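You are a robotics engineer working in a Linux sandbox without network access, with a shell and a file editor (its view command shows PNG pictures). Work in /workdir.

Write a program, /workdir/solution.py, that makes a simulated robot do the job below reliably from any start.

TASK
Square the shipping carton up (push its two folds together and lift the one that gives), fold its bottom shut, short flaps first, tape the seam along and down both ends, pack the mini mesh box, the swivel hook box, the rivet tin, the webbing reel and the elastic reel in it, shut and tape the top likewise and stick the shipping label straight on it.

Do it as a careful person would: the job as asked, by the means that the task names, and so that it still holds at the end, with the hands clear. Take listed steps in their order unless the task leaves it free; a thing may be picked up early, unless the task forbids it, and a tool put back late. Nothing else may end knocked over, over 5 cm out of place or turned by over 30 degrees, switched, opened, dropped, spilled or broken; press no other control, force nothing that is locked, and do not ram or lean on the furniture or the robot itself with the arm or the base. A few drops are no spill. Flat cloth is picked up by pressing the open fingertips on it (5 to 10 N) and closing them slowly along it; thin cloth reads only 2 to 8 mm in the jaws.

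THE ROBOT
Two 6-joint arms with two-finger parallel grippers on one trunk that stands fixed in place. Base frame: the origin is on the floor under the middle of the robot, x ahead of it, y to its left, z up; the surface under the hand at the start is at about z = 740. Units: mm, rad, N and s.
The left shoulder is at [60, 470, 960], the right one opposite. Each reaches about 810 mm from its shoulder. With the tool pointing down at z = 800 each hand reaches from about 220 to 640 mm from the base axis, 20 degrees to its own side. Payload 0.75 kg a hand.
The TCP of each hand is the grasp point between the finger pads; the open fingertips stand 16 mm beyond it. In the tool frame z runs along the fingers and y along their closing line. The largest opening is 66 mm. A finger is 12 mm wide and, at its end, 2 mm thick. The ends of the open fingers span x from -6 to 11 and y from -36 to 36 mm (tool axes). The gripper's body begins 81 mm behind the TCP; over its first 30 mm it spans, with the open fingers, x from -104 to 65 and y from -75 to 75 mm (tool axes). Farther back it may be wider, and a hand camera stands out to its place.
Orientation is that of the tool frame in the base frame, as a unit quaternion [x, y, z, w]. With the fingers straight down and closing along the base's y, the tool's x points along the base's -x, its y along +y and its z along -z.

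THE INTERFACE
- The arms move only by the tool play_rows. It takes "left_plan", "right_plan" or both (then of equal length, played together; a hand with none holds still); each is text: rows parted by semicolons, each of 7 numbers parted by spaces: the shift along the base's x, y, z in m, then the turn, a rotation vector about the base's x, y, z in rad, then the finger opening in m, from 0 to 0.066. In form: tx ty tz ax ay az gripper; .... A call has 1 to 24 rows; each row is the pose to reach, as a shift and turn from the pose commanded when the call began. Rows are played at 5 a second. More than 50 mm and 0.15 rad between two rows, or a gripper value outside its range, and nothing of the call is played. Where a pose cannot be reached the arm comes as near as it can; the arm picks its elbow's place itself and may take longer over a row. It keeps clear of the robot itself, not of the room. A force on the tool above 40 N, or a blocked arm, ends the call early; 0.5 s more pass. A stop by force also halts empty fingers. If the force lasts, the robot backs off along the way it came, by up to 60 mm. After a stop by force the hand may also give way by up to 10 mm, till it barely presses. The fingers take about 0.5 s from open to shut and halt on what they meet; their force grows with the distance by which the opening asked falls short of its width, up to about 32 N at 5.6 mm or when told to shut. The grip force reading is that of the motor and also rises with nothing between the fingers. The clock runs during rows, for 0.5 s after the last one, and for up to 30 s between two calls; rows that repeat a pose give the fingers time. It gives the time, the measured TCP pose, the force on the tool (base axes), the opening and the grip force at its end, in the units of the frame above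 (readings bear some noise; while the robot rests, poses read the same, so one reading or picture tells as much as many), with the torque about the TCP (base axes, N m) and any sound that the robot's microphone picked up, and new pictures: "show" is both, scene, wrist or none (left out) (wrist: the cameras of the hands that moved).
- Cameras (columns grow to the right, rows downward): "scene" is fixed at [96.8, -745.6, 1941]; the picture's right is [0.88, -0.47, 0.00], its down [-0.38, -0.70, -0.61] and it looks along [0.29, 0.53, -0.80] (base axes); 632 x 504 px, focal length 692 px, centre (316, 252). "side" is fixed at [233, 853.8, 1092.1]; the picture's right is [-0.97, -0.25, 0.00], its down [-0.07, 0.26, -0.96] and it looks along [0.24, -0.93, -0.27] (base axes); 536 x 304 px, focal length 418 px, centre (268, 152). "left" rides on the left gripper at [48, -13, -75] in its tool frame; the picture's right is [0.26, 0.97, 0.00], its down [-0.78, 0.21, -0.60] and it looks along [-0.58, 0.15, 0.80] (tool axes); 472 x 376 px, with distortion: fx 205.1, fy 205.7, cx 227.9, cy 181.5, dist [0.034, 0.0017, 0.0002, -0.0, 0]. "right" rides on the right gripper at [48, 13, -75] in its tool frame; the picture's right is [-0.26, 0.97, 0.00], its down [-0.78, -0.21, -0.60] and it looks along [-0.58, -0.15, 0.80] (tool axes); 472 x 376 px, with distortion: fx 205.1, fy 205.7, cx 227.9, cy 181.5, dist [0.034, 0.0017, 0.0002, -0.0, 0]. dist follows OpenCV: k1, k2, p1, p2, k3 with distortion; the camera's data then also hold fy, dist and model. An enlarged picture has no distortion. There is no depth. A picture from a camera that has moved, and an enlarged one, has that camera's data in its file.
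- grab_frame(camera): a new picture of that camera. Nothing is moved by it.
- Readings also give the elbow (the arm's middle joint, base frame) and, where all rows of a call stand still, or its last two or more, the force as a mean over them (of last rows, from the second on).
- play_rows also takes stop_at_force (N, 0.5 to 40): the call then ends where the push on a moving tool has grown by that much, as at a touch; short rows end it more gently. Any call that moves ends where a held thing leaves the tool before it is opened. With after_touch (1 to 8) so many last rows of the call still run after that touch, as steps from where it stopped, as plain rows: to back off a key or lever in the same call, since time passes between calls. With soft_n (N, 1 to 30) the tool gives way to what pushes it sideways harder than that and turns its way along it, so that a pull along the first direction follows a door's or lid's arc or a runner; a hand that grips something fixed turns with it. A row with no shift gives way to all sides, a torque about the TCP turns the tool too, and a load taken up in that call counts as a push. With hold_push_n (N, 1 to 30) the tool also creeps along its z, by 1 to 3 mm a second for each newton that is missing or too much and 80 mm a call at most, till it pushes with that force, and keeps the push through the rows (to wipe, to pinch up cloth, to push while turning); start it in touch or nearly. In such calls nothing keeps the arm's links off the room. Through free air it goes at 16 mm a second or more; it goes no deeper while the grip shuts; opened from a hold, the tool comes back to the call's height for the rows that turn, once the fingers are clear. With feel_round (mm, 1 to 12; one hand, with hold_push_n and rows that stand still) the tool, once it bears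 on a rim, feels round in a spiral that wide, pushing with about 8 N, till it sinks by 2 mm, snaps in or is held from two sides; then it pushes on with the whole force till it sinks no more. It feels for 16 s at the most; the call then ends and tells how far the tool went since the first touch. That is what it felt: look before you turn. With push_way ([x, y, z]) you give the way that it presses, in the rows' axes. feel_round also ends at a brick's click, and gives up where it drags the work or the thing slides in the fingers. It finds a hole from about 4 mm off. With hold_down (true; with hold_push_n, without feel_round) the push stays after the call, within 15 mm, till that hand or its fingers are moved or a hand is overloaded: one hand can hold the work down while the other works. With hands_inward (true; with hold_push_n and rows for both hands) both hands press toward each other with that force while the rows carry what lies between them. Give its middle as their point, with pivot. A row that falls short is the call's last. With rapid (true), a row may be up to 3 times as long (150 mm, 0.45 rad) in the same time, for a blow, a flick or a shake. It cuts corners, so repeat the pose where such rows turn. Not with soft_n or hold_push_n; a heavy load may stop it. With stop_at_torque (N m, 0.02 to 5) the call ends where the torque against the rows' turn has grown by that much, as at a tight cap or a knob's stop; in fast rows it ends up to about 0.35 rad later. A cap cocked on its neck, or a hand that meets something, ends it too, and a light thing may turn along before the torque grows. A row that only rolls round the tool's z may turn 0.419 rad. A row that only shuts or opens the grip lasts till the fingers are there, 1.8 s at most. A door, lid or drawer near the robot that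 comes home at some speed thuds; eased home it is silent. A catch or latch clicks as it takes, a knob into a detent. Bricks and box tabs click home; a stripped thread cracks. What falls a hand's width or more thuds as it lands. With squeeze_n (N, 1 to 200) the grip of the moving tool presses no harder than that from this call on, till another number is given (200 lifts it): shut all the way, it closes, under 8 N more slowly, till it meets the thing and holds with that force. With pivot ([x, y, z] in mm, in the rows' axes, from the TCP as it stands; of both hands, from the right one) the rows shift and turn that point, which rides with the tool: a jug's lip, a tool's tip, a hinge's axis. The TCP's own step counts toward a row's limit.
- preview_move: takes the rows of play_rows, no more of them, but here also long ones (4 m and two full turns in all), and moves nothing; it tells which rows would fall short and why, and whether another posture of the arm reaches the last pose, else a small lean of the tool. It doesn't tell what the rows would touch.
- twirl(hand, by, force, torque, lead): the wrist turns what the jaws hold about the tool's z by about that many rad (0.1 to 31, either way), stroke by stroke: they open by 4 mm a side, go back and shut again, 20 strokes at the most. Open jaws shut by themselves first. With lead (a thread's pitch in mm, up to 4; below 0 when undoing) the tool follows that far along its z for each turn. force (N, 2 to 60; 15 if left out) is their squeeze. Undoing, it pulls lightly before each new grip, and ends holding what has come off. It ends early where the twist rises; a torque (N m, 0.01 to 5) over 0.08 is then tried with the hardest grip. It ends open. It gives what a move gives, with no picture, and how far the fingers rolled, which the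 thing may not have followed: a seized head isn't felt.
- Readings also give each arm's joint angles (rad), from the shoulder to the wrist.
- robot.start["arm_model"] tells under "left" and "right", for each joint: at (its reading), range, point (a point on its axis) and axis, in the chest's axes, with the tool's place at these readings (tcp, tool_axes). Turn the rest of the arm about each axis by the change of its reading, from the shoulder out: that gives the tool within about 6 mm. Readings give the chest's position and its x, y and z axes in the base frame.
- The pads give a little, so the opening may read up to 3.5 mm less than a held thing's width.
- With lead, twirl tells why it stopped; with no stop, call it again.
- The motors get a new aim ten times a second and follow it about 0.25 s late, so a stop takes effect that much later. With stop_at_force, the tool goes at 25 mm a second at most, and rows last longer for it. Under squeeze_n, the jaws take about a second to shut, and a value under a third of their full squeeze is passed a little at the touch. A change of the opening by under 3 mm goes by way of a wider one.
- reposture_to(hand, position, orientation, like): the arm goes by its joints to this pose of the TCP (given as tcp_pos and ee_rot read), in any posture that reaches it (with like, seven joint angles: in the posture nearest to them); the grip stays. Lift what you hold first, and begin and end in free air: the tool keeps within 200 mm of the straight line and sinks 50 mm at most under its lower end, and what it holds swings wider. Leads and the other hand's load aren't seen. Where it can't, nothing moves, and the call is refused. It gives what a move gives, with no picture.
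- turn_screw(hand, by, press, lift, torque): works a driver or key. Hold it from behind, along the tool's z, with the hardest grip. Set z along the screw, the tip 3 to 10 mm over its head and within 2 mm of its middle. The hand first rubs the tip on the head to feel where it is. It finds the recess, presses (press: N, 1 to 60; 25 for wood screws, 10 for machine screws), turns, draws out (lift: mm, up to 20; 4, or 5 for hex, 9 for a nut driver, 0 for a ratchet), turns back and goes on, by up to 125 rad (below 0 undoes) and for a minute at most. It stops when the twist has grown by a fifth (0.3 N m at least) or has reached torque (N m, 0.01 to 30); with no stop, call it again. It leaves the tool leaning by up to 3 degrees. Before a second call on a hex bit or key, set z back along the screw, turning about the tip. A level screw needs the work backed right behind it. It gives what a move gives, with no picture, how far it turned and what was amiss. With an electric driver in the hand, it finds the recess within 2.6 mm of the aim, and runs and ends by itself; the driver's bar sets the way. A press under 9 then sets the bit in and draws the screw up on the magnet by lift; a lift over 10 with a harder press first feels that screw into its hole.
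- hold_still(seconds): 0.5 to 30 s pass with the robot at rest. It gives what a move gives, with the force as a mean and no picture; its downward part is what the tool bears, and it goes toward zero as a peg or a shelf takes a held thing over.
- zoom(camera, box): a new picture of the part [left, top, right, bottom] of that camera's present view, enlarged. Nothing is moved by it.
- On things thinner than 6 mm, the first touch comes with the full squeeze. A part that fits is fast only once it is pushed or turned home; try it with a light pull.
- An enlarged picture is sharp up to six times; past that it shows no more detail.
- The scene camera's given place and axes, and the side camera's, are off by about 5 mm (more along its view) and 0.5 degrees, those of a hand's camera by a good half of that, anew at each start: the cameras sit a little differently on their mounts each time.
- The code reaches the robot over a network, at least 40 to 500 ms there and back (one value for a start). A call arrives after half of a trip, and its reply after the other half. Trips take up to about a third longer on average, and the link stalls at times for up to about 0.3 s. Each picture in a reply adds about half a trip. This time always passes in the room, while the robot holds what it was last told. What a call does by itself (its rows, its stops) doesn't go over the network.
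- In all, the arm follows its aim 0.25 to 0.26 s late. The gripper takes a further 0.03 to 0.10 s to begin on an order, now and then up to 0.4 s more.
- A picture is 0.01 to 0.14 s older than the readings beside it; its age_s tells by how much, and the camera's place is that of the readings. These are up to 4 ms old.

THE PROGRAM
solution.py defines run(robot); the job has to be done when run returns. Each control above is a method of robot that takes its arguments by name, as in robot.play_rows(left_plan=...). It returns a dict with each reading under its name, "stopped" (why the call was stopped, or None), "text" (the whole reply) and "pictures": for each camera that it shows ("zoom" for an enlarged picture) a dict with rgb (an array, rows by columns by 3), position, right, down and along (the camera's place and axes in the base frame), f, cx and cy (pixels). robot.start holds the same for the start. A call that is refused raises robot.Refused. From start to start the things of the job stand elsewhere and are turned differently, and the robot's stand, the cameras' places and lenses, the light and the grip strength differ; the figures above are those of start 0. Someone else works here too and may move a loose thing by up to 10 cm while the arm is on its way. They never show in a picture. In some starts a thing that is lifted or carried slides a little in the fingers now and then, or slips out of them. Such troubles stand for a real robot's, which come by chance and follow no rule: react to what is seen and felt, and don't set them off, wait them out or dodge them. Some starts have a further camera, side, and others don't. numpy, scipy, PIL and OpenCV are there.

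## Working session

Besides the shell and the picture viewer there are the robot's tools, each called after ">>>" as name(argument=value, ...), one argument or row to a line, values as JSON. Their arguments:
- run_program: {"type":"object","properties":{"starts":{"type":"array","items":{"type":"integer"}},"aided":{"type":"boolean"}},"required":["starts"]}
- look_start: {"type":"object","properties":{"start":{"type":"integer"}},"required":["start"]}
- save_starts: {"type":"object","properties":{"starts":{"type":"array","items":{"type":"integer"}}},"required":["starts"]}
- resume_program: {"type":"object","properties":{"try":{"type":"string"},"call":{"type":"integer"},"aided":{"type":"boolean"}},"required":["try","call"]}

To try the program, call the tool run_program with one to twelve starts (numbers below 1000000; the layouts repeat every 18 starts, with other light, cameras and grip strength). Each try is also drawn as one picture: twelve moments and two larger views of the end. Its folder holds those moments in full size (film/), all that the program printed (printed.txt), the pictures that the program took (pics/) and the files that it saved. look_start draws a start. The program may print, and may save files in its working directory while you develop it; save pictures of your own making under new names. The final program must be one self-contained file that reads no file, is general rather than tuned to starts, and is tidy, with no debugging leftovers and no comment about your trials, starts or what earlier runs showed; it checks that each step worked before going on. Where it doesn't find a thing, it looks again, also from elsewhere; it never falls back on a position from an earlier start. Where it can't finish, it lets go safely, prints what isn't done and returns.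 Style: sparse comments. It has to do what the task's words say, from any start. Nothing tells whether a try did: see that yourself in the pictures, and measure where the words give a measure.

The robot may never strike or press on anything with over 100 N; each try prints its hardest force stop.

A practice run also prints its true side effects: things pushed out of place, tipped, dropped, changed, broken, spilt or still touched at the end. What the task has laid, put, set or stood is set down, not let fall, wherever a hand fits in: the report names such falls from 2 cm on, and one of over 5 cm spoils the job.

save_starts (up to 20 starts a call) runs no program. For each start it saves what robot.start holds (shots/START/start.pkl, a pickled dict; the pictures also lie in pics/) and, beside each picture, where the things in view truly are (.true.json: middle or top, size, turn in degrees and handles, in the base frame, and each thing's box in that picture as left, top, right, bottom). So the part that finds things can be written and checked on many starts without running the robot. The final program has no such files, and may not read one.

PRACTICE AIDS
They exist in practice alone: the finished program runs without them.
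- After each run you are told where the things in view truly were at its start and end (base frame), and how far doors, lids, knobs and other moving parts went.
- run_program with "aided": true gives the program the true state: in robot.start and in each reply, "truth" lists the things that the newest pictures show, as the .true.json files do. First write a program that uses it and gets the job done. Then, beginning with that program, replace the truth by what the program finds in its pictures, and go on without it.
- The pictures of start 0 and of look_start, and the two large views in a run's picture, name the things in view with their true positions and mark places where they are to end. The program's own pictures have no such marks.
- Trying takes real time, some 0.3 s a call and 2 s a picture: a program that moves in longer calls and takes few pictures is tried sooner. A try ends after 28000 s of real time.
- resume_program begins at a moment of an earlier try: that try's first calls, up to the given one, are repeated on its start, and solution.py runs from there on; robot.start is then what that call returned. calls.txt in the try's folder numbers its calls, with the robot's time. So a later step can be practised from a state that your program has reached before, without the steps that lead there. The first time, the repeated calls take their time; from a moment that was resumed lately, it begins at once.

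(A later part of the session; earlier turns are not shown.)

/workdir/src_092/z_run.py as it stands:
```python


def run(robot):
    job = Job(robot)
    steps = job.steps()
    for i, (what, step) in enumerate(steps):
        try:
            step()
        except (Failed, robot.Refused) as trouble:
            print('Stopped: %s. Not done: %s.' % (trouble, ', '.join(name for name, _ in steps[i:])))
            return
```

```bash
cd /workdir; cat src/c_shapes.py src/d_sight.py src/e_find.py
```

```text
# ---------------------------------------------------------------- what the things look like

COLOURS = dict(white=((.1, 9), (-.1, .12), (-.1, .15)), blue=((-9, 9), (-9, -.1), (-9, -.2)),
               orange=((-9, 9), (.25, 9), (.05, 9)), dark=((-9, -.5), (-.2, .15), (-.2, .15)),
               grey=((-1, .2), (-.15, .06), (-.15, .06)), card=((-.5, .5), (.18, .35), (.23, .4)))
FAINT = 99


def cut(a, b, n):
    p = a + np.arange(n + 1)[:, None] / n * (b - a)
    return np.stack([p[:-1], p[1:]], 1)


def line(*points, gap=15):
    """The way through these points, cut into short edges."""
    return np.vstack([cut(a, b, 1 + int(norm(b - a) / gap)) for a, b in itertools.pairwise(np.array(points, float))])


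def oblong(length, width, z, gap=15, trim=2):
    x, y = length / 2, width / 2
    return np.vstack([line([trim - x, s * y, z], [x - trim, s * y, z], gap=gap) for s in (1, -1)] +
                     [line([s * x, trim - y, z], [s * x, y - trim, z], gap=gap) for s in (1, -1)])


def circle(r, z, x=0, y=0, n=16, arc=(0, 360)):
    a = rad(np.linspace(*arc, n + 1))
    return line(*np.c_[x + r * 1.013 * np.cos(a), y + r * 1.013 * np.sin(a), z + 0 * a], gap=99)


class Shape:
    """Edges, panels that hide them, spots of a known colour, and how far the edges may be off (mm)."""

    def __init__(self, edges, spots={}, panels=(), slack=.6):
        self.edges, self.panels = np.vstack(edges), panels
        self.slack = np.concatenate([s + np.zeros(len(e)) for e, s in zip(edges, slack if isinstance(slack, list) else
                                                                          itertools.repeat(slack))])
        self.spots = {colour: np.reshape(P, (-1, 3)) for colour, P in spots.items()}

    def moved(self, T):
        return Shape([apply(T, self.edges)], {colour: apply(T, P) for colour, P in self.spots.items()},
                     [(apply(T, p), T[:3, :3] @ a, T[:3, :3] @ b) for p, a, b in self.panels], self.slack)


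def steady(shape):
    return lambda: shape


def merged(shapes):
    spots = {}
    for shape in shapes:
        for colour, P in shape.spots.items():
            spots.setdefault(colour, []).extend(P)
    return Shape([shape.edges for shape in shapes], spots, slack=[shape.slack for shape in shapes])


def carton(shear, left, near, right, far, below):
    """The carton on end, from the middle between its upper short creases. The flaps' angles count inward."""
    side = np.array([np.sin(shear), np.cos(shear), 0])
    corners = [a * 120 * X + b * 85 * side for a, b in ((-1, 1), (-1, -1), (1, -1), (1, 1), (-1, 1))]
    edges, slack, panels = [], [], []
    for i, upper in enumerate((left, near, right, far)):
        along = unit(corners[i + 1] - corners[i])
        out, half = np.cross(along, Z), 46 + 4 * (i % 2)
        a, b = corners[i] + 2 * out - 46 * Z, corners[i + 1] + 2 * out - 46 * Z
        panels.append((a - half * Z, b - a, 2 * half * Z))
        edges.append(cut(a + out - 3 * along - 44 * Z, a + out - 3 * along + 44 * Z, 4))
        slack.append(2)
        for s, angle in ((1, upper), (-1, below)):
            p, q = a + s * half * Z + 2 * along, b + s * half * Z - 2 * along
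            flap = 85 * (s * np.cos(angle) * Z - np.sin(angle) * out)
            panels.append((p, q - p, flap))
            edges += [cut(p + flap, q + flap, 8), cut(p, p + flap, 3), cut(q, q + flap, 3), cut(p, q, 8)]
            covered = s > 0 and i % 2 == 0 and min(near, far) > 1.2
            slack += [FAINT if covered else 2] * 3 + [2 if abs(angle) > .4 else FAINT]
    return Shape(edges, panels=panels, slack=slack)


def tube(angle):
    """The carton lying on a long wall, from that wall's middle."""
    return carton(np.pi / 2 - angle, 0, 0, 0, 0, 0).moved(
        pose([85 * np.cos(angle), -46, 4 + 85 * np.sin(angle)], Rx(np.pi / 2)))


def flat_carton():
    edges = [line([-121, -128, 7], [-121, 128, 7], gap=25), line([291, -130, 12], [291, 130, 12], gap=25)]
    for s in (1, -1):
        edges += [line([-115, s * 132, 8], [42, s * 132, 14], gap=25), line([55, s * 136, 14], [285, s * 136, 14], gap=25)]
        edges += [line([u, s * 52, 14], [u, s * 128, 14], gap=20) for u in (46, 50.5)]
    return Shape(edges, dict(card=lattice([-105, -120, 12], [275, 120, 12], 100)[::2]), slack=1.5)


def gun_front():
    """The tape gun as it shows from ahead, from the place where it is held."""
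    edges = [line([x, y, -z], [x, y, z], gap=6) for x, y, z in ((12.3, -2, 21), (-152, 29, 21), (-170, 36, 12))]
    for z in (24.5, -24.5):
        edges += [circle(53.8, z, -106.8, 58.5, 9, (200, 350)), line([-11, -6, z], [-40, 48, z]), line([-11, -9, z], [9, -9, z])]
    middle = np.vstack([circle(53.8, 0, -106.8, 58.5, 4, (222, 330))[:, 0], [[-20, 11, 0], [2, -12, 0], [7, -10, 0]]])
    return Shape(edges, dict(orange=np.vstack([middle + 17 * Z, middle - 17 * Z]), blue=[[-176, 24, 8], [-176, 24, -8]]),
                 slack=[1, 3, 3, .6, .6, .6, 1.5, 1.5, 1.5]).moved(inv(HANDLE))


HANDLE = pose([-205, 35, 0])
KIT = {'mini mesh box': (0, 90), 'swivel hook box': (-45, 5), 'rivet tin': (57, 5), 'webbing reel': (-50, -82),
       'elastic reel': (50, -82)}
SHAPES = {
    'flat carton': steady(flat_carton()), 'tube': tube, 'carton': carton, 'held gun': steady(gun_front()),
    'mini mesh box': steady(Shape([oblong(150, 52, 36)], dict(blue=oblong(140, 44, 36, 40).mean(1)))),
    'swivel hook box': steady(Shape([oblong(75, 48, 26)], dict(white=oblong(63, 38, 26, 25).mean(1)))),
    'rivet tin': steady(Shape([circle(26, 24)], dict(orange=circle(16, 24, n=6)[:, 0]))),
    'webbing reel': steady(Shape([circle(28, 30)], dict(white=circle(21, 30, n=8)[:, 0]))),
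    'elastic reel': steady(Shape([circle(26, 42)], dict(white=circle(19, 42, n=8)[:, 0]))),
    'tray': steady(Shape([oblong(220, 270, 12, 30, 15)], dict(grey=oblong(200, 250, 4, 80).mean(1)), slack=2)),
    'fingers': steady(Shape([line(*np.multiply(ends, [1, s, 1]), gap=6) for s in (1, -1) for ends in (
        ([-.4, 33.2, 16], [7.4, 33.2, 16]), ([-2, 33.3, 14], [-11.3, 35.6, -16]), ([8.9, 36.4, 14], [15.5, 47.3, -16]))], slack=.1)),
    'label': steady(Shape([oblong(114, 76, 0)], dict(white=oblong(106, 68, 0, 30).mean(1)), slack=1)),
    'gun': steady(Shape([circle(53.8, 25, -106.8, 58.5, 20), circle(37, 25, -106.8, 58.5), circle(12.3, 25, n=8),
                         line([-285, 24, 16], [-175, 24, 16], gap=25), line([-285, 43, 16], [-175, 43, 16], gap=25)],
                        dict(blue=[[-107, 35, 25], [-107, 82, 25], [-200, 33, 17], [-240, 33, 17], [-280, 33, 17]],
                             orange=circle(46, 25, -106.8, 58.5, 8)[:, 0], dark=[0, 0, 25]), slack=[.6, .6, 1, 3, 3])),
}
SHAPES['kit'] = steady(merged([SHAPES['tray']()] + [SHAPES[n]().moved(pose([*p, 4])) for n, p in KIT.items()]))
SHAPES['held label'] = steady(SHAPES['label']().moved(pose(43 * X)))
SWEEPS = {'held label': [(5, rad(np.arange(-30, 31, 1.5))), (1, np.arange(-16, 17, 1.5)), (0, np.arange(-16, 17, 1.5)),
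                         (5, rad(np.arange(-30, 31)))],
          'tube': [(6, rad(np.arange(30, 130, 2)))],
          'held gun': [(4, rad(np.arange(-20, 20, .5))), (0, np.arange(-20, 23, 2)), (2, np.arange(-8, 9)),
                       (4, rad(np.arange(-20, 20, .5)))]}


# ---------------------------------------------------------------- sight

def sample(image, uv):
    points = uv.reshape(-1, 2).astype(np.float32)
    padded = np.pad(points, ((0, 512 - len(points) % 512), (0, 0))).reshape(-1, 512, 2)
    return cv2.remap(image, padded, None, cv2.INTER_LINEAR).reshape(-1, *image.shape[2:])[:len(points)].reshape(
        *uv.shape[:-1], *image.shape[2:])


def blur(image, sigma):
    return cv2.GaussianBlur(image, (0, 0), sigma)


def nudge(v):
    return pose(v[:3], rot(v[3:6]))


class View:
    """A picture with its edges and colours, and the part of it that the arms leave free."""

    def __init__(self, camera, picture, q=None):
        self.camera, self.q, self.pose, self.rgb = camera, q, camera_pose(picture), picture['rgb']
        self.f = np.array([picture['f'], picture.get('fy', picture['f'])])
        self.centre = np.array([picture['cx'], picture['cy']]) - .5
        self.bend = picture.get('dist', [0, 0])[:2]
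        self.free = np.ones(self.rgb.shape[:2], np.uint8)
        mixed = blur(self.rgb.astype(np.float32), .7) @ np.float32([[.3, 1, 0], [.5, -1, 1], [.2, 0, -1]])
        light = np.percentile(mixed[..., 0], 75)
        self.tones = np.dstack([np.log((mixed[..., 0] + 4) / light), mixed[..., 1:] / (mixed[..., :1] + 10)])
        scale = np.float32([1, 2, 2]) / (blur(mixed[..., 0], 12)[..., None] + .5 * light)
        self.gx, self.gy = [cv2.Sobel(mixed, -1, *d, scale=1 / 8) * scale for d in ((1, 0), (0, 1))]
        self.maps = {}

    def project(self, C, P):
        d = (P - C[:3, 3]) @ C[:3, :3]
        x = d[..., :2] / np.maximum(d[..., 2:], 1)
        r = np.minimum((x * x).sum(-1, keepdims=True), 4)
        return np.clip(x * (1 + r * (self.bend[0] + r * self.bend[1])) * self.f + self.centre, -5e3, 5e3)

    def cover(self, C, P, pad):
        P = P[(P - C[:3, 3]) @ C[:3, 2] > 5]
        if len(P):
            hull = cv2.convexHull(self.project(C, P).astype(np.int32))
            width = 2 * pad * self.f[0] / max(np.median((P - C[:3, 3]) @ C[:3, 2]), 30)
            cv2.fillConvexPoly(self.free, hull, 0)
            cv2.polylines(self.free, [hull], True, 0, int(min(width, 200)) + 3)

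    def look_up(self, maps, uv, layer=0):
        high = np.array(self.free.shape[::-1]) - 1
        u, v = np.moveaxis(np.clip(uv + .5, 0, high).astype(np.int32), -1, 0)
        return maps[layer, v, u]

    def masked(self, image):
        return np.pad((image * self.free)[1:-1, 1:-1], 1)

    def edge_maps(self, reach):
        """For eight directions, how much each pixel speaks for an edge within this many pixels."""
        if not self.maps.get(0):
            across = [norm(self.gx * np.float32(np.cos(a)) + self.gy * np.float32(np.sin(a)), axis=2)
                      for a in np.arange(8) * np.pi / 8]
            pure = [np.maximum(across[i] - .8 * across[i - 4], 0) for i in range(8)]
            self.maps[0] = [s * s / (s * s + .03 ** 2) * self.free for s in pure]
        if reach not in self.maps:
            disc = cv2.getStructuringElement(cv2.MORPH_ELLIPSE, (2 * reach - 1,) * 2)
            near = [blur(cv2.dilate(s, disc), .4 + .4 * reach) for s in self.maps[0]]
            self.maps[reach] = np.array([self.masked(s - .2 - .5 * blur(s, 12)) for s in near])
        return self.maps[reach]

    def colour_map(self, colour):
        if colour not in self.maps:
            low, high = np.float32(COLOURS[colour]).T
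            miss = np.maximum(np.maximum(low - self.tones, self.tones - high), 0) / np.float32([.15, .05, .05])
            self.maps[colour] = self.masked(blur(np.exp(-.5 * (miss * miss).sum(2)), 1) - .5)[None]
        return self.maps[colour]

    def visible(self, C, shape):
        """Which of the shape's edges none of its own panels hides."""
        rays = shape.edges.mean(1) - C[:3, 3]
        clear = (rays @ C[:3, 2] > 30) & (shape.slack < FAINT)
        for corner, a, b in shape.panels:
            u, v, w = (rays @ inv(np.array([a, b, np.cross(a, b)]))).T
            u0, v0, w0 = (C[:3, 3] - corner) @ inv(np.array([a, b, np.cross(a, b)]))
            t = -w0 / np.where(w == 0, 1e-12, w)
            inside = np.maximum(np.abs(u0 + t * u - .5), np.abs(v0 + t * v - .5)) < .5
            clear &= ~(inside & (t > 0) & ((1 - t) * norm(rays, axis=1) > 8))
        return clear

    def measure(self, C, edges, reach):
        """For each edge, the nearest line in the picture within reach (pixels): its normal, a point and its strength."""
        ends = self.project(C, edges)
        along = ends[:, 1] - ends[:, 0]
        length = norm(along, axis=1) + 1e-6
        normal = along[:, ::-1] * [-1, 1] / length[:, None]
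        offsets = np.arange(-reach - 2, reach + 2.01, .5)
        uv = (ends[:, 0, None, None] + np.linspace(.1, .9, 7)[:, None, None] * along[:, None, None]
              + offsets[:, None] * normal[:, None, None])
        n = normal[:, None, None, None].astype(np.float32)
        profile = norm((sample(self.gx, uv) * n[..., 0] + sample(self.gy, uv) * n[..., 1]).mean(1), axis=2)
        peak = np.pad((profile[:, 1:-1] >= profile[:, 2:]) & (profile[:, 1:-1] >= profile[:, :-2]), ((0, 0), (1, 1)))
        worth = peak * profile / (profile + .08) * np.exp(-.5 * (offsets / reach) ** 2)
        best = worth.argmax(1)
        strength = (profile * peak)[np.arange(len(best)), best]
        mass = np.maximum(profile - .65 * strength[:, None], 0) * (np.abs(offsets - offsets[best, None]) < 1.6) + 1e-9
        points = ends.mean(1) + (mass @ offsets / mass.sum(1))[:, None] * normal
        free = self.look_up(self.masked(1)[None], ends).all(1) & (length > 1.5)
        return normal, points, strength, free


class Belief:
    """A Gaussian over named blocks of numbers."""

    def __init__(self):
        self.x, self.P, self.at = np.zeros(0), np.zeros((0, 0)), {}

    def __getitem__(self, name):
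        return self.x[self.at[name]]

    def put(self, name, mean, spread):
        if name not in self.at:
            self.at[name] = len(self.x) + np.arange(len(spread))
            self.x, self.P = np.pad(self.x, (0, len(spread))), np.pad(self.P, (0, len(spread)))
        i = self.at[name]
        self.x[i], self.P[i], self.P[:, i] = mean, 0, 0
        self.P[i, i] = np.square(spread) + 1e-8


class Eyes(Arms):
    """Finds things by their edges, and with them the errors of the joints' readings and of the cameras' mounts."""

    def __init__(self, robot):
        self.belief, self.base = Belief(), {}
        self.fixed = [c for c in ('scene', 'side') if c in robot.start['pictures']]
        for h in SIDE:
            self.belief.put(h + ' joints', 0, rad([.7, .7, .8, 1.8, 1.8, 1.8, 0, .12, .15, .5, .5, 0]))
            self.belief.put(h, 0, [2, 2, 3.5, *rad([.2] * 3)])
        for camera in self.fixed:
            self.belief.put(camera, 0, [4, 4, 7, *rad([.4] * 3)])
        super().__init__(robot)

    def error(self, h, q):
        offset, softness = self.belief[h + ' joints'].reshape(2, 6)
        return offset + softness * gravity(h, q)

    def expect(self, name, T, spread, extra=()):
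        """Begins a thing anew, about this pose; spread: its shifts, its turns and its further numbers."""
        self.base[name] = T
        self.belief.put(name, np.r_[np.zeros(6), extra], np.r_[spread[:3], rad(spread[3:])])

    def place(self, name, v=None):
        return self.base[name] @ nudge(self.belief[name] if v is None else v)

    def shape(self, name, v=None):
        v = self.belief[name] if v is None else v
        return SHAPES[name](*v[6:]).moved(self.place(name, v))

    def eye(self, view, jitter=np.zeros(6)):
        C = view.pose @ nudge(self.belief[view.camera] + jitter)
        if view.q is None:
            return C
        return fk(view.camera, view.q + self.error(view.camera, view.q)) @ inv(fk(view.camera, view.q)) @ C

    def view(self, camera, picture=None):
        if picture is None:
            picture = self.robot.grab_frame(camera=camera)['pictures'][camera]
        view = View(camera, picture, self.reading(camera) if camera in SIDE else None)
        C = self.eye(view)
        for h in SIDE:
            elbow, wrist, T = links(h, self.q(h))
            for s in (1, -1):
                view.cover(C, apply(T, (FINGER + Y * self.width(h) / 2) * [1, s, 1]), 3 if h == camera else 8)
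            if h != camera:
                for part in PALM_PARTS:
                    view.cover(C, apply(T, part), 10)
                for a, b in itertools.pairwise([shoulder(h) - 100 * Z, shoulder(h), elbow, wrist]):
                    view.cover(C, np.linspace(a, b, 9), 50)
        return view

    def rate(self, name, views, v, moves, step):
        """How well the thing fits the views after each of these moves on the table (x, y, turn)."""
        shape, middle = self.shape(name, v), self.place(name, v)[:3, 3]
        turns = Rotation.from_rotvec(moves[:, 2:] * Z).as_matrix().astype(np.float32)
        total = np.zeros(len(moves))
        for view in views:
            C = self.eye(view)
            edges, count = shape.edges[view.visible(C, shape)][::1 + (step > 8)], len(shape.edges) / (1 + (step > 8))
            reach = int(np.clip(.6 * step * view.f[0] / norm(middle - C[:3, 3]) + .5, 1, 8))
            for i in np.array_split(np.arange(len(moves)), len(moves) // 4000 + 1):
                def seen(P):
                    return view.project(C, (P - middle) @ turns[i].transpose(0, 2, 1) + middle + moves[i, None] * [1, 1, 0])
                a, b = seen(edges[:, 0]), seen(edges[:, 1])
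                layer = np.round(np.arctan2(b[..., 0] - a[..., 0], a[..., 1] - b[..., 1]) * 8 / np.pi).astype(int) % 8
                total[i] += view.look_up(view.edge_maps(reach), (a + b) / 2, layer).sum(1) / count
                for colour, P in shape.spots.items():
                    total[i] += view.look_up(view.colour_map(colour), seen(P)).mean(1) / len(shape.spots)
        return total

    def search(self, name, views, span, turn, bias=lambda places: 0):
        """The thing's numbers where it fits best, within span (mm) and turn (degrees) of where it is expected."""
        v, place = self.belief[name], self.place(name)
        radius = norm(self.shape(name).edges[..., :2] - place[:2, 3], axis=2).mean()
        step = np.clip((span * span * max(rad(turn) * radius, 20)) ** (1 / 3) / 14, 3, 14)
        ranges = np.array([span, span, rad(turn)])
        cell = np.array([1, 1, 1 / radius]) * (ranges > 0)
        moves = np.array(list(itertools.product(*[np.linspace(-r, r, 1 + 2 * int(r / (step * c + 1e-9) + .7))
                                                  for r, c in zip(ranges, cell)])))
        while True:
            worth = self.rate(name, views, v, moves, step) + bias(place[:2, 3] + moves[:, :2])
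            moves = moves[np.argsort(-worth)[:int(12 * step)]]
            if step < 2.5:
                break
            step /= 2
            moves = np.unique((moves[:, None] + lattice([-1] * 3, [1] * 3, 2) * cell * step).reshape(-1, 3).round(4), axis=0)
        T = inv(self.base[name]) @ pose(place[:3, 3] + moves[0] * [1, 1, 0], Rz(moves[0, 2]) @ place[:3, :3])
        return np.r_[T[:3, 3], rotvec(T), v[6:]]

    def scan(self, name, views, v, index, values):
        """The thing's numbers with the value for one of them that fits best."""
        trials = [np.where(np.arange(len(v)) == index, value, v) for value in values]
        return max(trials, key=lambda w: self.rate(name, views, w, np.zeros((1, 3)), 4)[0]
                   - .02 * len(views) * min(abs(w - v)[index], .6) * (index > 6))

    def slopes(self, blocks, function):
        """The indices of these blocks' numbers and the function's slope along each."""
        index, x, now = np.concatenate([self.belief.at[b] for b in blocks]), self.belief.x, function()
        index, slopes = index[self.belief.P[index, index] > 2e-8], []
        for i in index:
            x[i] += 1e-5
            slopes.append((function() - now) / 1e-5)
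            x[i] -= 1e-5
        return index, np.array(slopes).reshape(-1, *now.shape)

    def fit(self, names, views, starts={}, reaches=(5, 3.5, 2.5, 1.5, 1.5)):
        """Corrects the belief by the things' edges; gives for each thing the share of them that was found."""
        belief = self.belief
        prior, firm = belief.x.copy(), inv(belief.P)
        for reach in reaches:
            shapes = {name: self.shape(name) for name in names}
            bends = {name: self.slopes([name], lambda: self.shape(name).edges.mean(1)) for name in names}
            rows = []
            for k, view in enumerate(views):
                C = self.eye(view, belief[k])
                index, sways = self.slopes([k, view.camera] + [view.camera + ' joints'] * (view.q is not None),
                                           lambda: self.eye(view, belief[k]) @ inv(C))
                for name, shape in shapes.items():
                    guess = self.shape(name, starts[view, name]) if (view, name) in starts else shape
                    normal, points, strength, use = view.measure(C, guess.edges, reach)
                    use &= view.visible(C, guess)
                    P = shape.edges.mean(1)
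                    at = view.project(C, P)
                    slope = np.stack([((view.project(C, P + e) - at) * normal).sum(1) for e in np.eye(3)], 1)
                    J = np.zeros((len(P), len(prior)))
                    J[:, index] = -np.einsum('kij,nj,ni->nk', sways[:, :3], np.c_[P, np.ones(len(P))], slope)
                    J[:, bends[name][0]] = np.einsum('kni,ni->nk', bends[name][1], slope)
                    noise = np.hypot(.5, shape.slack * norm(slope, axis=1))
                    table = np.c_[((points - at) * normal).sum(1), noise, strength, np.full(len(P), names.index(name)), J]
                    rows.append(table[use])
            rows, starts = np.vstack(rows), {}
            (miss, noise, strength, owner), J = rows[:, :4].T, rows[:, 4:]
            trust = weight = strength ** 2 / (strength ** 2 + .025 ** 2) / (2 * noise) ** 2
            for _ in range(5):
                H = firm + J.T @ (J * weight[:, None])
                change = np.linalg.solve(H, J.T @ (weight * miss) + firm @ (prior - belief.x))
                left = np.abs(miss - J @ change)
                weight = trust / (1 + (left / np.maximum(noise, reach / 3)) ** 2)
            belief.x += change
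        belief.P = inv(H)
        good = (left < 1.5 * noise) & (strength > .015)
        return {name: good[owner == i].sum() / ((owner == i).sum() + 2) for i, name in enumerate(names)}

    def attempt(self, names, views, least=.5, **options):
        """A fit that counts only where enough of the edges were found."""
        self.loosen(views)
        before = self.belief.x.copy(), self.belief.P.copy()
        shares = self.fit(names, views, **options)
        change = self.belief.x - before[0]
        if np.median(list(shares.values())) >= least and change @ np.linalg.solve(before[1], change) < 70:
            return shares
        self.belief.x, self.belief.P = before

    def loosen(self, views):
        for k, view in enumerate(views):
            self.belief.put(k, 0, np.array([.7, .7, .7, *rad([.15] * 3)]) * (view.q is not None))

    def sight_fingers(self, h, picture):
        """Takes the camera's seat on the hand from where the open fingers show."""
        view = View(h, picture)
        view.pose = self.mount[h]
        self.expect('fingers', np.eye(4), [0] * 6)
        return self.attempt(['fingers'], [view], .78, starts={(view, 'fingers'): self.search('fingers', [view], 9, 0)},
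                            reaches=(8, 6, 4, 3, 2, 1.5, 1.5))

    def locate(self, name, views, span, turn, least=.5):
        """Searches the thing in each view by itself and fits it."""
        return self.attempt([name], views, least, starts={(v, name): self.search(name, [v], span, turn) for v in views})


# ---------------------------------------------------------------- finding things

LOOSE = [30, 30, 0, 0, 0, 10]
LOOKS = [(0, 70, 400, 0), (-55, 55, 350, 30), (55, 55, 350, -30), (0, 50, 450, 0)]


class Finder(Eyes):
    """Chooses where to look from, and keeps the things found as obstacles."""

    def look(self, h, target, *how):
        T = self.viewpoint(h, target, *how)
        self.swing(h, T)
        self.go(h, T, 66, hold=1)
        return self.view(h)

    def park(self, h):
        self.swing(h, pose([350, 340 * SIDE[h], 1010], frame(-Z, Y)))

    def middle(self, name):
        return self.shape(name).edges.mean((0, 1))

    def mind(self, name):
        T = self.place(name)
        P = apply(inv(T), self.shape(name).edges.reshape(-1, 3))
        low, high = np.r_[P.min(0)[:2], TABLE - T[2, 3]], P.max(0)
        self.obstacles[name] = T @ pose((low + high) / 2), (high - low) / 2 + (23 if name == 'label' else 3)

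    def find(self, name, views, span=130, turn=45, spread=LOOSE, least=.5, bias=lambda places: 0, sweeps=()):
        """Takes the thing's place anew from these views, within span (mm) and turn (degrees) of the last."""
        T, extra = self.place(name), self.belief[name][6:]
        spread = [*spread, *[8] * len(extra)]
        self.expect(name, T, spread, extra)
        v = self.search(name, views, span, turn, bias) if span else self.belief[name]
        for index, values in SWEEPS.get(name, sweeps):
            v = self.scan(name, views, v, index, values)
        self.expect(name, self.place(name, v), spread, v[6:])
        if self.attempt([name], views, least):
            if span:
                self.mind(name)
            return True
        self.expect(name, T, spread, extra)
        return False

    def seek(self, name, h, looks=LOOKS, **options):
        """Finds the thing, looking from one place after another."""
        for how in looks:
            if self.find(name, [self.look(h, self.middle(name), *how)], **options):
                return
        raise Failed('the %s is not to be seen' % name)

    def discover(self, name, h, guess, span, turn, closeups):
        """Finds a thing for the first time, and trusts it once other views agree."""
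        for how in [(-10 * SIDE[h], 70, 440, 0), *LOOKS[1:]]:
            self.expect(name, guess, LOOSE)
            if self.find(name, [self.look(h, guess[:3, 3], *how)], span, turn):
                agreed = [self.locate(name, [self.look(hand, self.middle(name), *near)], 40, 8) for hand, near in closeups]
                if 2 * sum(map(bool, agreed)) >= len(agreed):
                    return self.mind(name)
        raise Failed('the %s is not to be seen' % name)

    def approach(self, name, paths, **options):
        """Brings the open hands to the first poses of paths(the thing's pose), and makes sure that it is still there."""
        for _ in range(4):
            before, ways = self.place(name), paths(self.place(name))
            for h, way in ways.items():
                self.swing(h, way[0], way[1:])
            self.move(**{h: way[0] for h, way in ways.items()}, **{'g' + h[0]: 66 for h in ways}, hold=1)
            if not self.find(name, [self.view(h) for h in ways], **options):
                self.seek(name, next(iter(ways)), **options)
            elif close(before, self.place(name), 15, .15):
                return paths(self.place(name))
        raise Failed('the %s does not stay in its place' % name)

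    def feel(self, poses, depth=6):
        """Lowers the hands onto what lies at these poses; gives how much higher it is."""
        self.move(**{h: up(T, 12) for h, T in poses.items()}, step=15)
        self.settle(**{h: up(T, 12) for h, T in poses.items()})
        self.move(**{h: up(T, -depth) for h, T in poses.items()}, step=6, press=poses)
        return {h: (self.tcp(h) - T)[2, 3] for h, T in poses.items()}
```

```bash
cd /workdir; cat src/g_tape.py src/z_run.py
```

```text
    # ------------------------------------------------------------ taping

    def seal(self):
        for _ in range(3):
            K = self.shut_long()
            self.fetch_gun(K)
            self.stroke()
            self.move(left=[up(self.tcp('left'), 20), shift(beside(K, 75), 70 * K[:3, 1])], fl=0)
            self.return_gun(K)
            near, top, far = self.see_tape()
            if near.all() and far.all() and top.mean() > .9:
                return
        if min(near.mean(), top.mean(), far.mean()) < .3:
            raise Failed('the tape does not hold')
        print('The tape has gaps.')

    def tones(self, view, P):
        """The picture's brightness, red and yellow at these points of the carton's frame; NaN where they are hidden."""
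        uv = view.project(self.eye(view), apply(self.place('carton'), P))
        return np.where(view.look_up(view.masked(1)[None], uv)[:, None], sample(view.tones, uv), np.nan)

    def contrast(self, view, P):
        """How much the seam's lane differs at these points from the card on both sides."""
        lane, *sides = (np.median([self.tones(view, P + v * Y) for v in across], axis=0)
                        for across in ((-13, -8, 8, 13), (-44, -39, -34), (34, 39, 44)))
        return np.nan_to_num(np.fmin(*(norm((lane - side) * [.2, 1, 1], axis=1) for side in sides)))

    def see_tape(self):
        """Where the tape shows down the near end, along the top and down the far end."""
        K = self.see_carton()[0]
        views = [self.view(h) for h in SIDE]
        views += [self.look(h, apply(K, [u, 0, -15]), *how) for h, u, how in (('left', -122, (-40, 45, 250)), ('right', 122, (110, 25, 230)))]
        top = np.max([self.contrast(view, np.array([[u, 0, 6] for u in range(-110, 111, 20)])) for view in views], axis=0)
        near, far = (self.contrast(view, np.array([[u, 0, z] for z in (-10, -29, -48)])) for view, u in zip(views[2:], (-123, 123)))
        return near > .1, top > .08, far > .1

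    def fetch_gun(self, K):
        """Brings the gun to the far end, seated in the hand so that the whole stroke is within reach."""
        for spare in (0, 0, 4, 8, 16, 30):
            if self.keeping_gun(self.take_gun, K):
                if (self.gun_seen or spare) and self.near_reach(48) < 592 + spare and grip_angle(self.gun) > 26 - spare:
                    return
                self.keeping_gun(self.lay_gun, K)
        raise Failed('the tape gun does not sit in the hand')

    def return_gun(self, K):
        middle = pose([-140, 50, 0])
        for _ in range(3):
            if 'right' in self.holding or self.keeping_gun(self.take_gun, K):
                self.keeping_gun(self.lay_gun, K)
            if close(self.place('gun') @ middle, self.home['gun'] @ middle, 32, .35):
                return
        raise Failed('the tape gun is not back in its place')

    def keeping_gun(self, act, K):
        """Whether act ends without the gun slipping out; if it does, it is found again."""
        try:
            act(K)
            return True
        except Slipped:
            self.move(right=up(self.goal['right'], 50), gr=66, squeeze_n=200)
            self.seek('gun', 'right', span=200, turn=180)
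            return False

    def take_gun(self, K):
        """Takes the lying gun by its handle, lets it swivel in a light grip, and stands it up on its roller."""
        def path(G, side):
            return ([shift(up(G @ handle(0), 120), 90 * G[:3, 0])] + [tipped(G, a, 0) @ handle(.9 * a) for a in range(0, 41, 10)]
                    + [T @ handle(36) for T in airway(G, K, side)])

        def worth(way):
            return min(comfort('right', way), .08) + .04 * (trace('right', self.q('right'), way)[1] > 0)

        def paths(G):
            self.gun_way = max(itertools.product(slewed(G), (1, -1)), key=lambda way: worth(path(*way)))
            return dict(right=path(*self.gun_way))

        for _ in range(3):
            before = self.place('gun')
            way = self.approach('gun', paths)['right']
            if 'gun' not in self.home or not close(before, self.place('gun'), 25, .2):
                self.home['gun'] = self.place('gun')
            self.move(right=up(way[1], 45), gr=60)
            self.settle(right=up(way[1], 45))
            self.move(right=way[1], step=15)
            self.settle(right=way[1])
            self.move(gr=0, hold=6, squeeze_n=7, press=SIDE)
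            if 14 < self.width('right') < 30:
                break
            self.move(gr=60, hold=3, squeeze_n=200)
            self.move(right=up(way[1], 100))
        else:
            raise Failed('the tape gun cannot be gripped')
        del self.obstacles['gun']
        self.watch('right', 'tape gun')
        self.gun = handle(37, -203)
        self.carry('right', 2.5, (0, 0, 10))
        self.move(right=way[2:6], step=15, turn=.08)
        self.move(gr=0, hold=3, squeeze_n=200)
        self.move(right=way[6], step=15, turn=.08)
        self.move(right=way[7], step=15, turn=.08)
        self.hold_gun(self.gun)
        self.move(right=way[8], step=20, turn=.1)
        self.move(right=way[9:], step=20, turn=.1)
        self.gun_seen = any(self.roll(stop, step=20, hold=1) and self.see_gun() for stop in ((205, 28, 0), (185, 15, 0), (230, 20, 5)))

    def hold_gun(self, H):
        self.gun = H
        self.carry('right', 3.7, apply(inv(H), [-115, 48, 0]), inv(H)[:3, 3])

    def see_gun(self):
        """Takes the gun's seat in the hand anew, as the left camera shows it beside the seam."""
        view = self.view('left')
        self.expect('held gun', self.tcp('right') @ inv(self.gun) @ HANDLE, [0] * 6)
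        if not self.find('held gun', [view], 0, spread=[8, 2, 4, 3, 5, 2], least=.6):
            return False
        self.attempt(['carton', 'held gun'], [view], .4)
        self.hold_gun(HANDLE @ inv(self.place('held gun')) @ self.tcp('right'))
        return True

    def roll(self, *stops, push=0, step=8, **options):
        """Takes the roller through these stops (along the seam, height, slant), bearing down with push (N)."""
        K = self.place('carton')
        return self.go('right', [gun_at(K, *stop) @ self.gun for stop in stops], force=-push * Z, step=step, turn=.06, **options)

    def roller(self):
        return apply(inv(self.place('carton')) @ self.tcp('right'), inv(self.gun)[:3, 3])

    def near_reach(self, slant):
        return stretch('right', gun_at(self.place('carton'), -140, -8, slant) @ self.gun)

    def draw(self, u, slant):
        """Rolls on along the top, whose height tells where the roller is."""
        T = self.tcp('right')
        self.hold_gun(inv(up(T @ inv(self.gun), 15.5 - self.roller()[2])) @ T)
        self.roll((u, 15.5, slant), push=8, step=6)

    def rub(self, end, *stops):
        """Takes the roller along an end wall through these stops (height, slant, how far the hand turns on to press)."""
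        K, grip = self.place('carton'), pose(self.gun[:3, 3])
        path = [gun_at(K, 136 * end, z, slant) @ grip @ pose(R=Rz(-end * rad(pry))) @ inv(grip) @ self.gun for z, slant, pry in stops]
        self.go('right', path, force=-5 * end * K[:3, 0], step=4, turn=.03, hold=2)

    def bear(self, end, z, slant):
        """Presses the roller on an end wall till the gun pries the jaws; gives the turn that it takes, or 0 if it slips over."""
        loose = self.width('right')
        for pry in range(4, 15, 2):
            self.rub(end, (z, slant, pry))
            if self.width('right') > loose + 1.2:
                break
            if abs(self.roller()[0]) < 110:
                return 0
        return pry

    def tape_spans(self):
        """Whether tape stands between the far edge of the carton and the raised roller."""
        return np.mean(self.tones(self.view('left'), lattice([124, -10, 12], [125, 10, 20], 5))[:, 1] > .35) > .4

    def stroke(self):
        """Rolls the tape up the far end, along the seam and down the near end, and cuts it there."""
        for _ in range(4):
            self.roll((170, -40, -8), step=20)
            self.roll((150, -52, -8), (143, -52, -8))
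            self.rub(1, (-4, -8, self.bear(1, -52, -8) + 2))
            self.roll((141, 25, -8))
            self.roll((139, 46, -8), hold=1)
            if self.tape_spans():
                break
            self.roll((175, 35, -8), step=20)
        else:
            raise Failed('the tape does not take on the end wall')
        self.roll((106, 34, 0), (106, 24, 0), hold=1)
        self.see_gun()
        self.roll((106, 24, 0))
        self.roll((106, 16, 0), push=8, hold=1)
        self.draw(80, 0)
        self.draw(50, 0)
        self.see_gun()
        K = self.place('carton')
        self.move(left=up(self.tcp('left'), 25), fl=0, step=15)
        self.move(left=[shift(up(self.tcp('left'), 10), 55 * K[:3, 1]), beside(K, 35)])
        self.move(left=beside(K, 8), step=10)
        self.move(fl=-10 * Z, hold=6, hold_push_n=8, push_way=[0, 0, -1], hold_down=True)
        for stop in ((0, 5), (-55, 15), (-90, 25), (-120, 35)):
            self.draw(*stop)
        slant = 51 if self.near_reach(51) < 580 else 48
        for z in (-10, -18):
            self.roll((-147, 12, 42))
            self.roll((-144, z, slant))
            pry = self.bear(-1, z, slant)
            if pry:
                break
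        self.rub(-1, (-50, slant, pry + 2))
        self.rub(-1, (-50, 38, 3), (-46, 26, 3), (-36, 26, 3))
        self.roll((-160, -36, 26), (-175, -10, 18), (-165, 45, 8), step=15)

    def lay_gun(self, K):
        (taken, side), H, u = self.gun_way, self.gun, self.roller()[0]
        angle = grip_angle(H)

        def path(G):
            way = [gun_at(K, *stop, 8) for stop in ((max(u, -140), 55), (max(u, 60), 55), (230, 40))]
            return way + [up(T, 15) for T in airway(G, K, side)[-2::-1]] + [tipped(G, angle, 0, 12)]

        G = max(slewed(self.home['gun']) + [taken],
                key=lambda G: min(trace('right', self.q('right'), [drawn_in('right', T @ H) for T in path(G)])[1], .06))
        way = path(G)
        self.move(right=[T @ H for T in way], step=30)
        self.settle(right=way[-1] @ H)
        self.expect('gun', G, LOOSE)
        self.carry('right', 2.5, (0, 0, 10))
        self.move(right=tipped(G, angle, 0, -2) @ H, step=6, press=SIDE)
        self.move(gr=0, hold=3, squeeze_n=7, press=SIDE)
        self.move(right=[tipped(G, a, 0) @ pose(H[:3, 3], handle(a)[:3, :3]) for a in np.linspace(angle, 0, 5)], step=12, turn=.08,
                  press=SIDE)
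        self.carry('right')
        self.move(gr=60, hold=3, squeeze_n=200)
        self.move(right=up(self.goal['right'], 90))
        self.mind('gun')
        self.seek('gun', 'right')


def run(robot):
    job = Job(robot)
    steps = job.steps()
    try:
        while steps:
            steps[0][1]()
            del steps[0]
        print('The carton is packed, taped and labelled.')
    except (Failed, robot.Refused) as trouble:
        print('Stopped: %s. Not done: %s.' % (trouble, ', '.join(what for what, _ in steps)))
    for h in SIDE:
        with contextlib.suppress(Failed, robot.Refused):
            job.leave(h)
```

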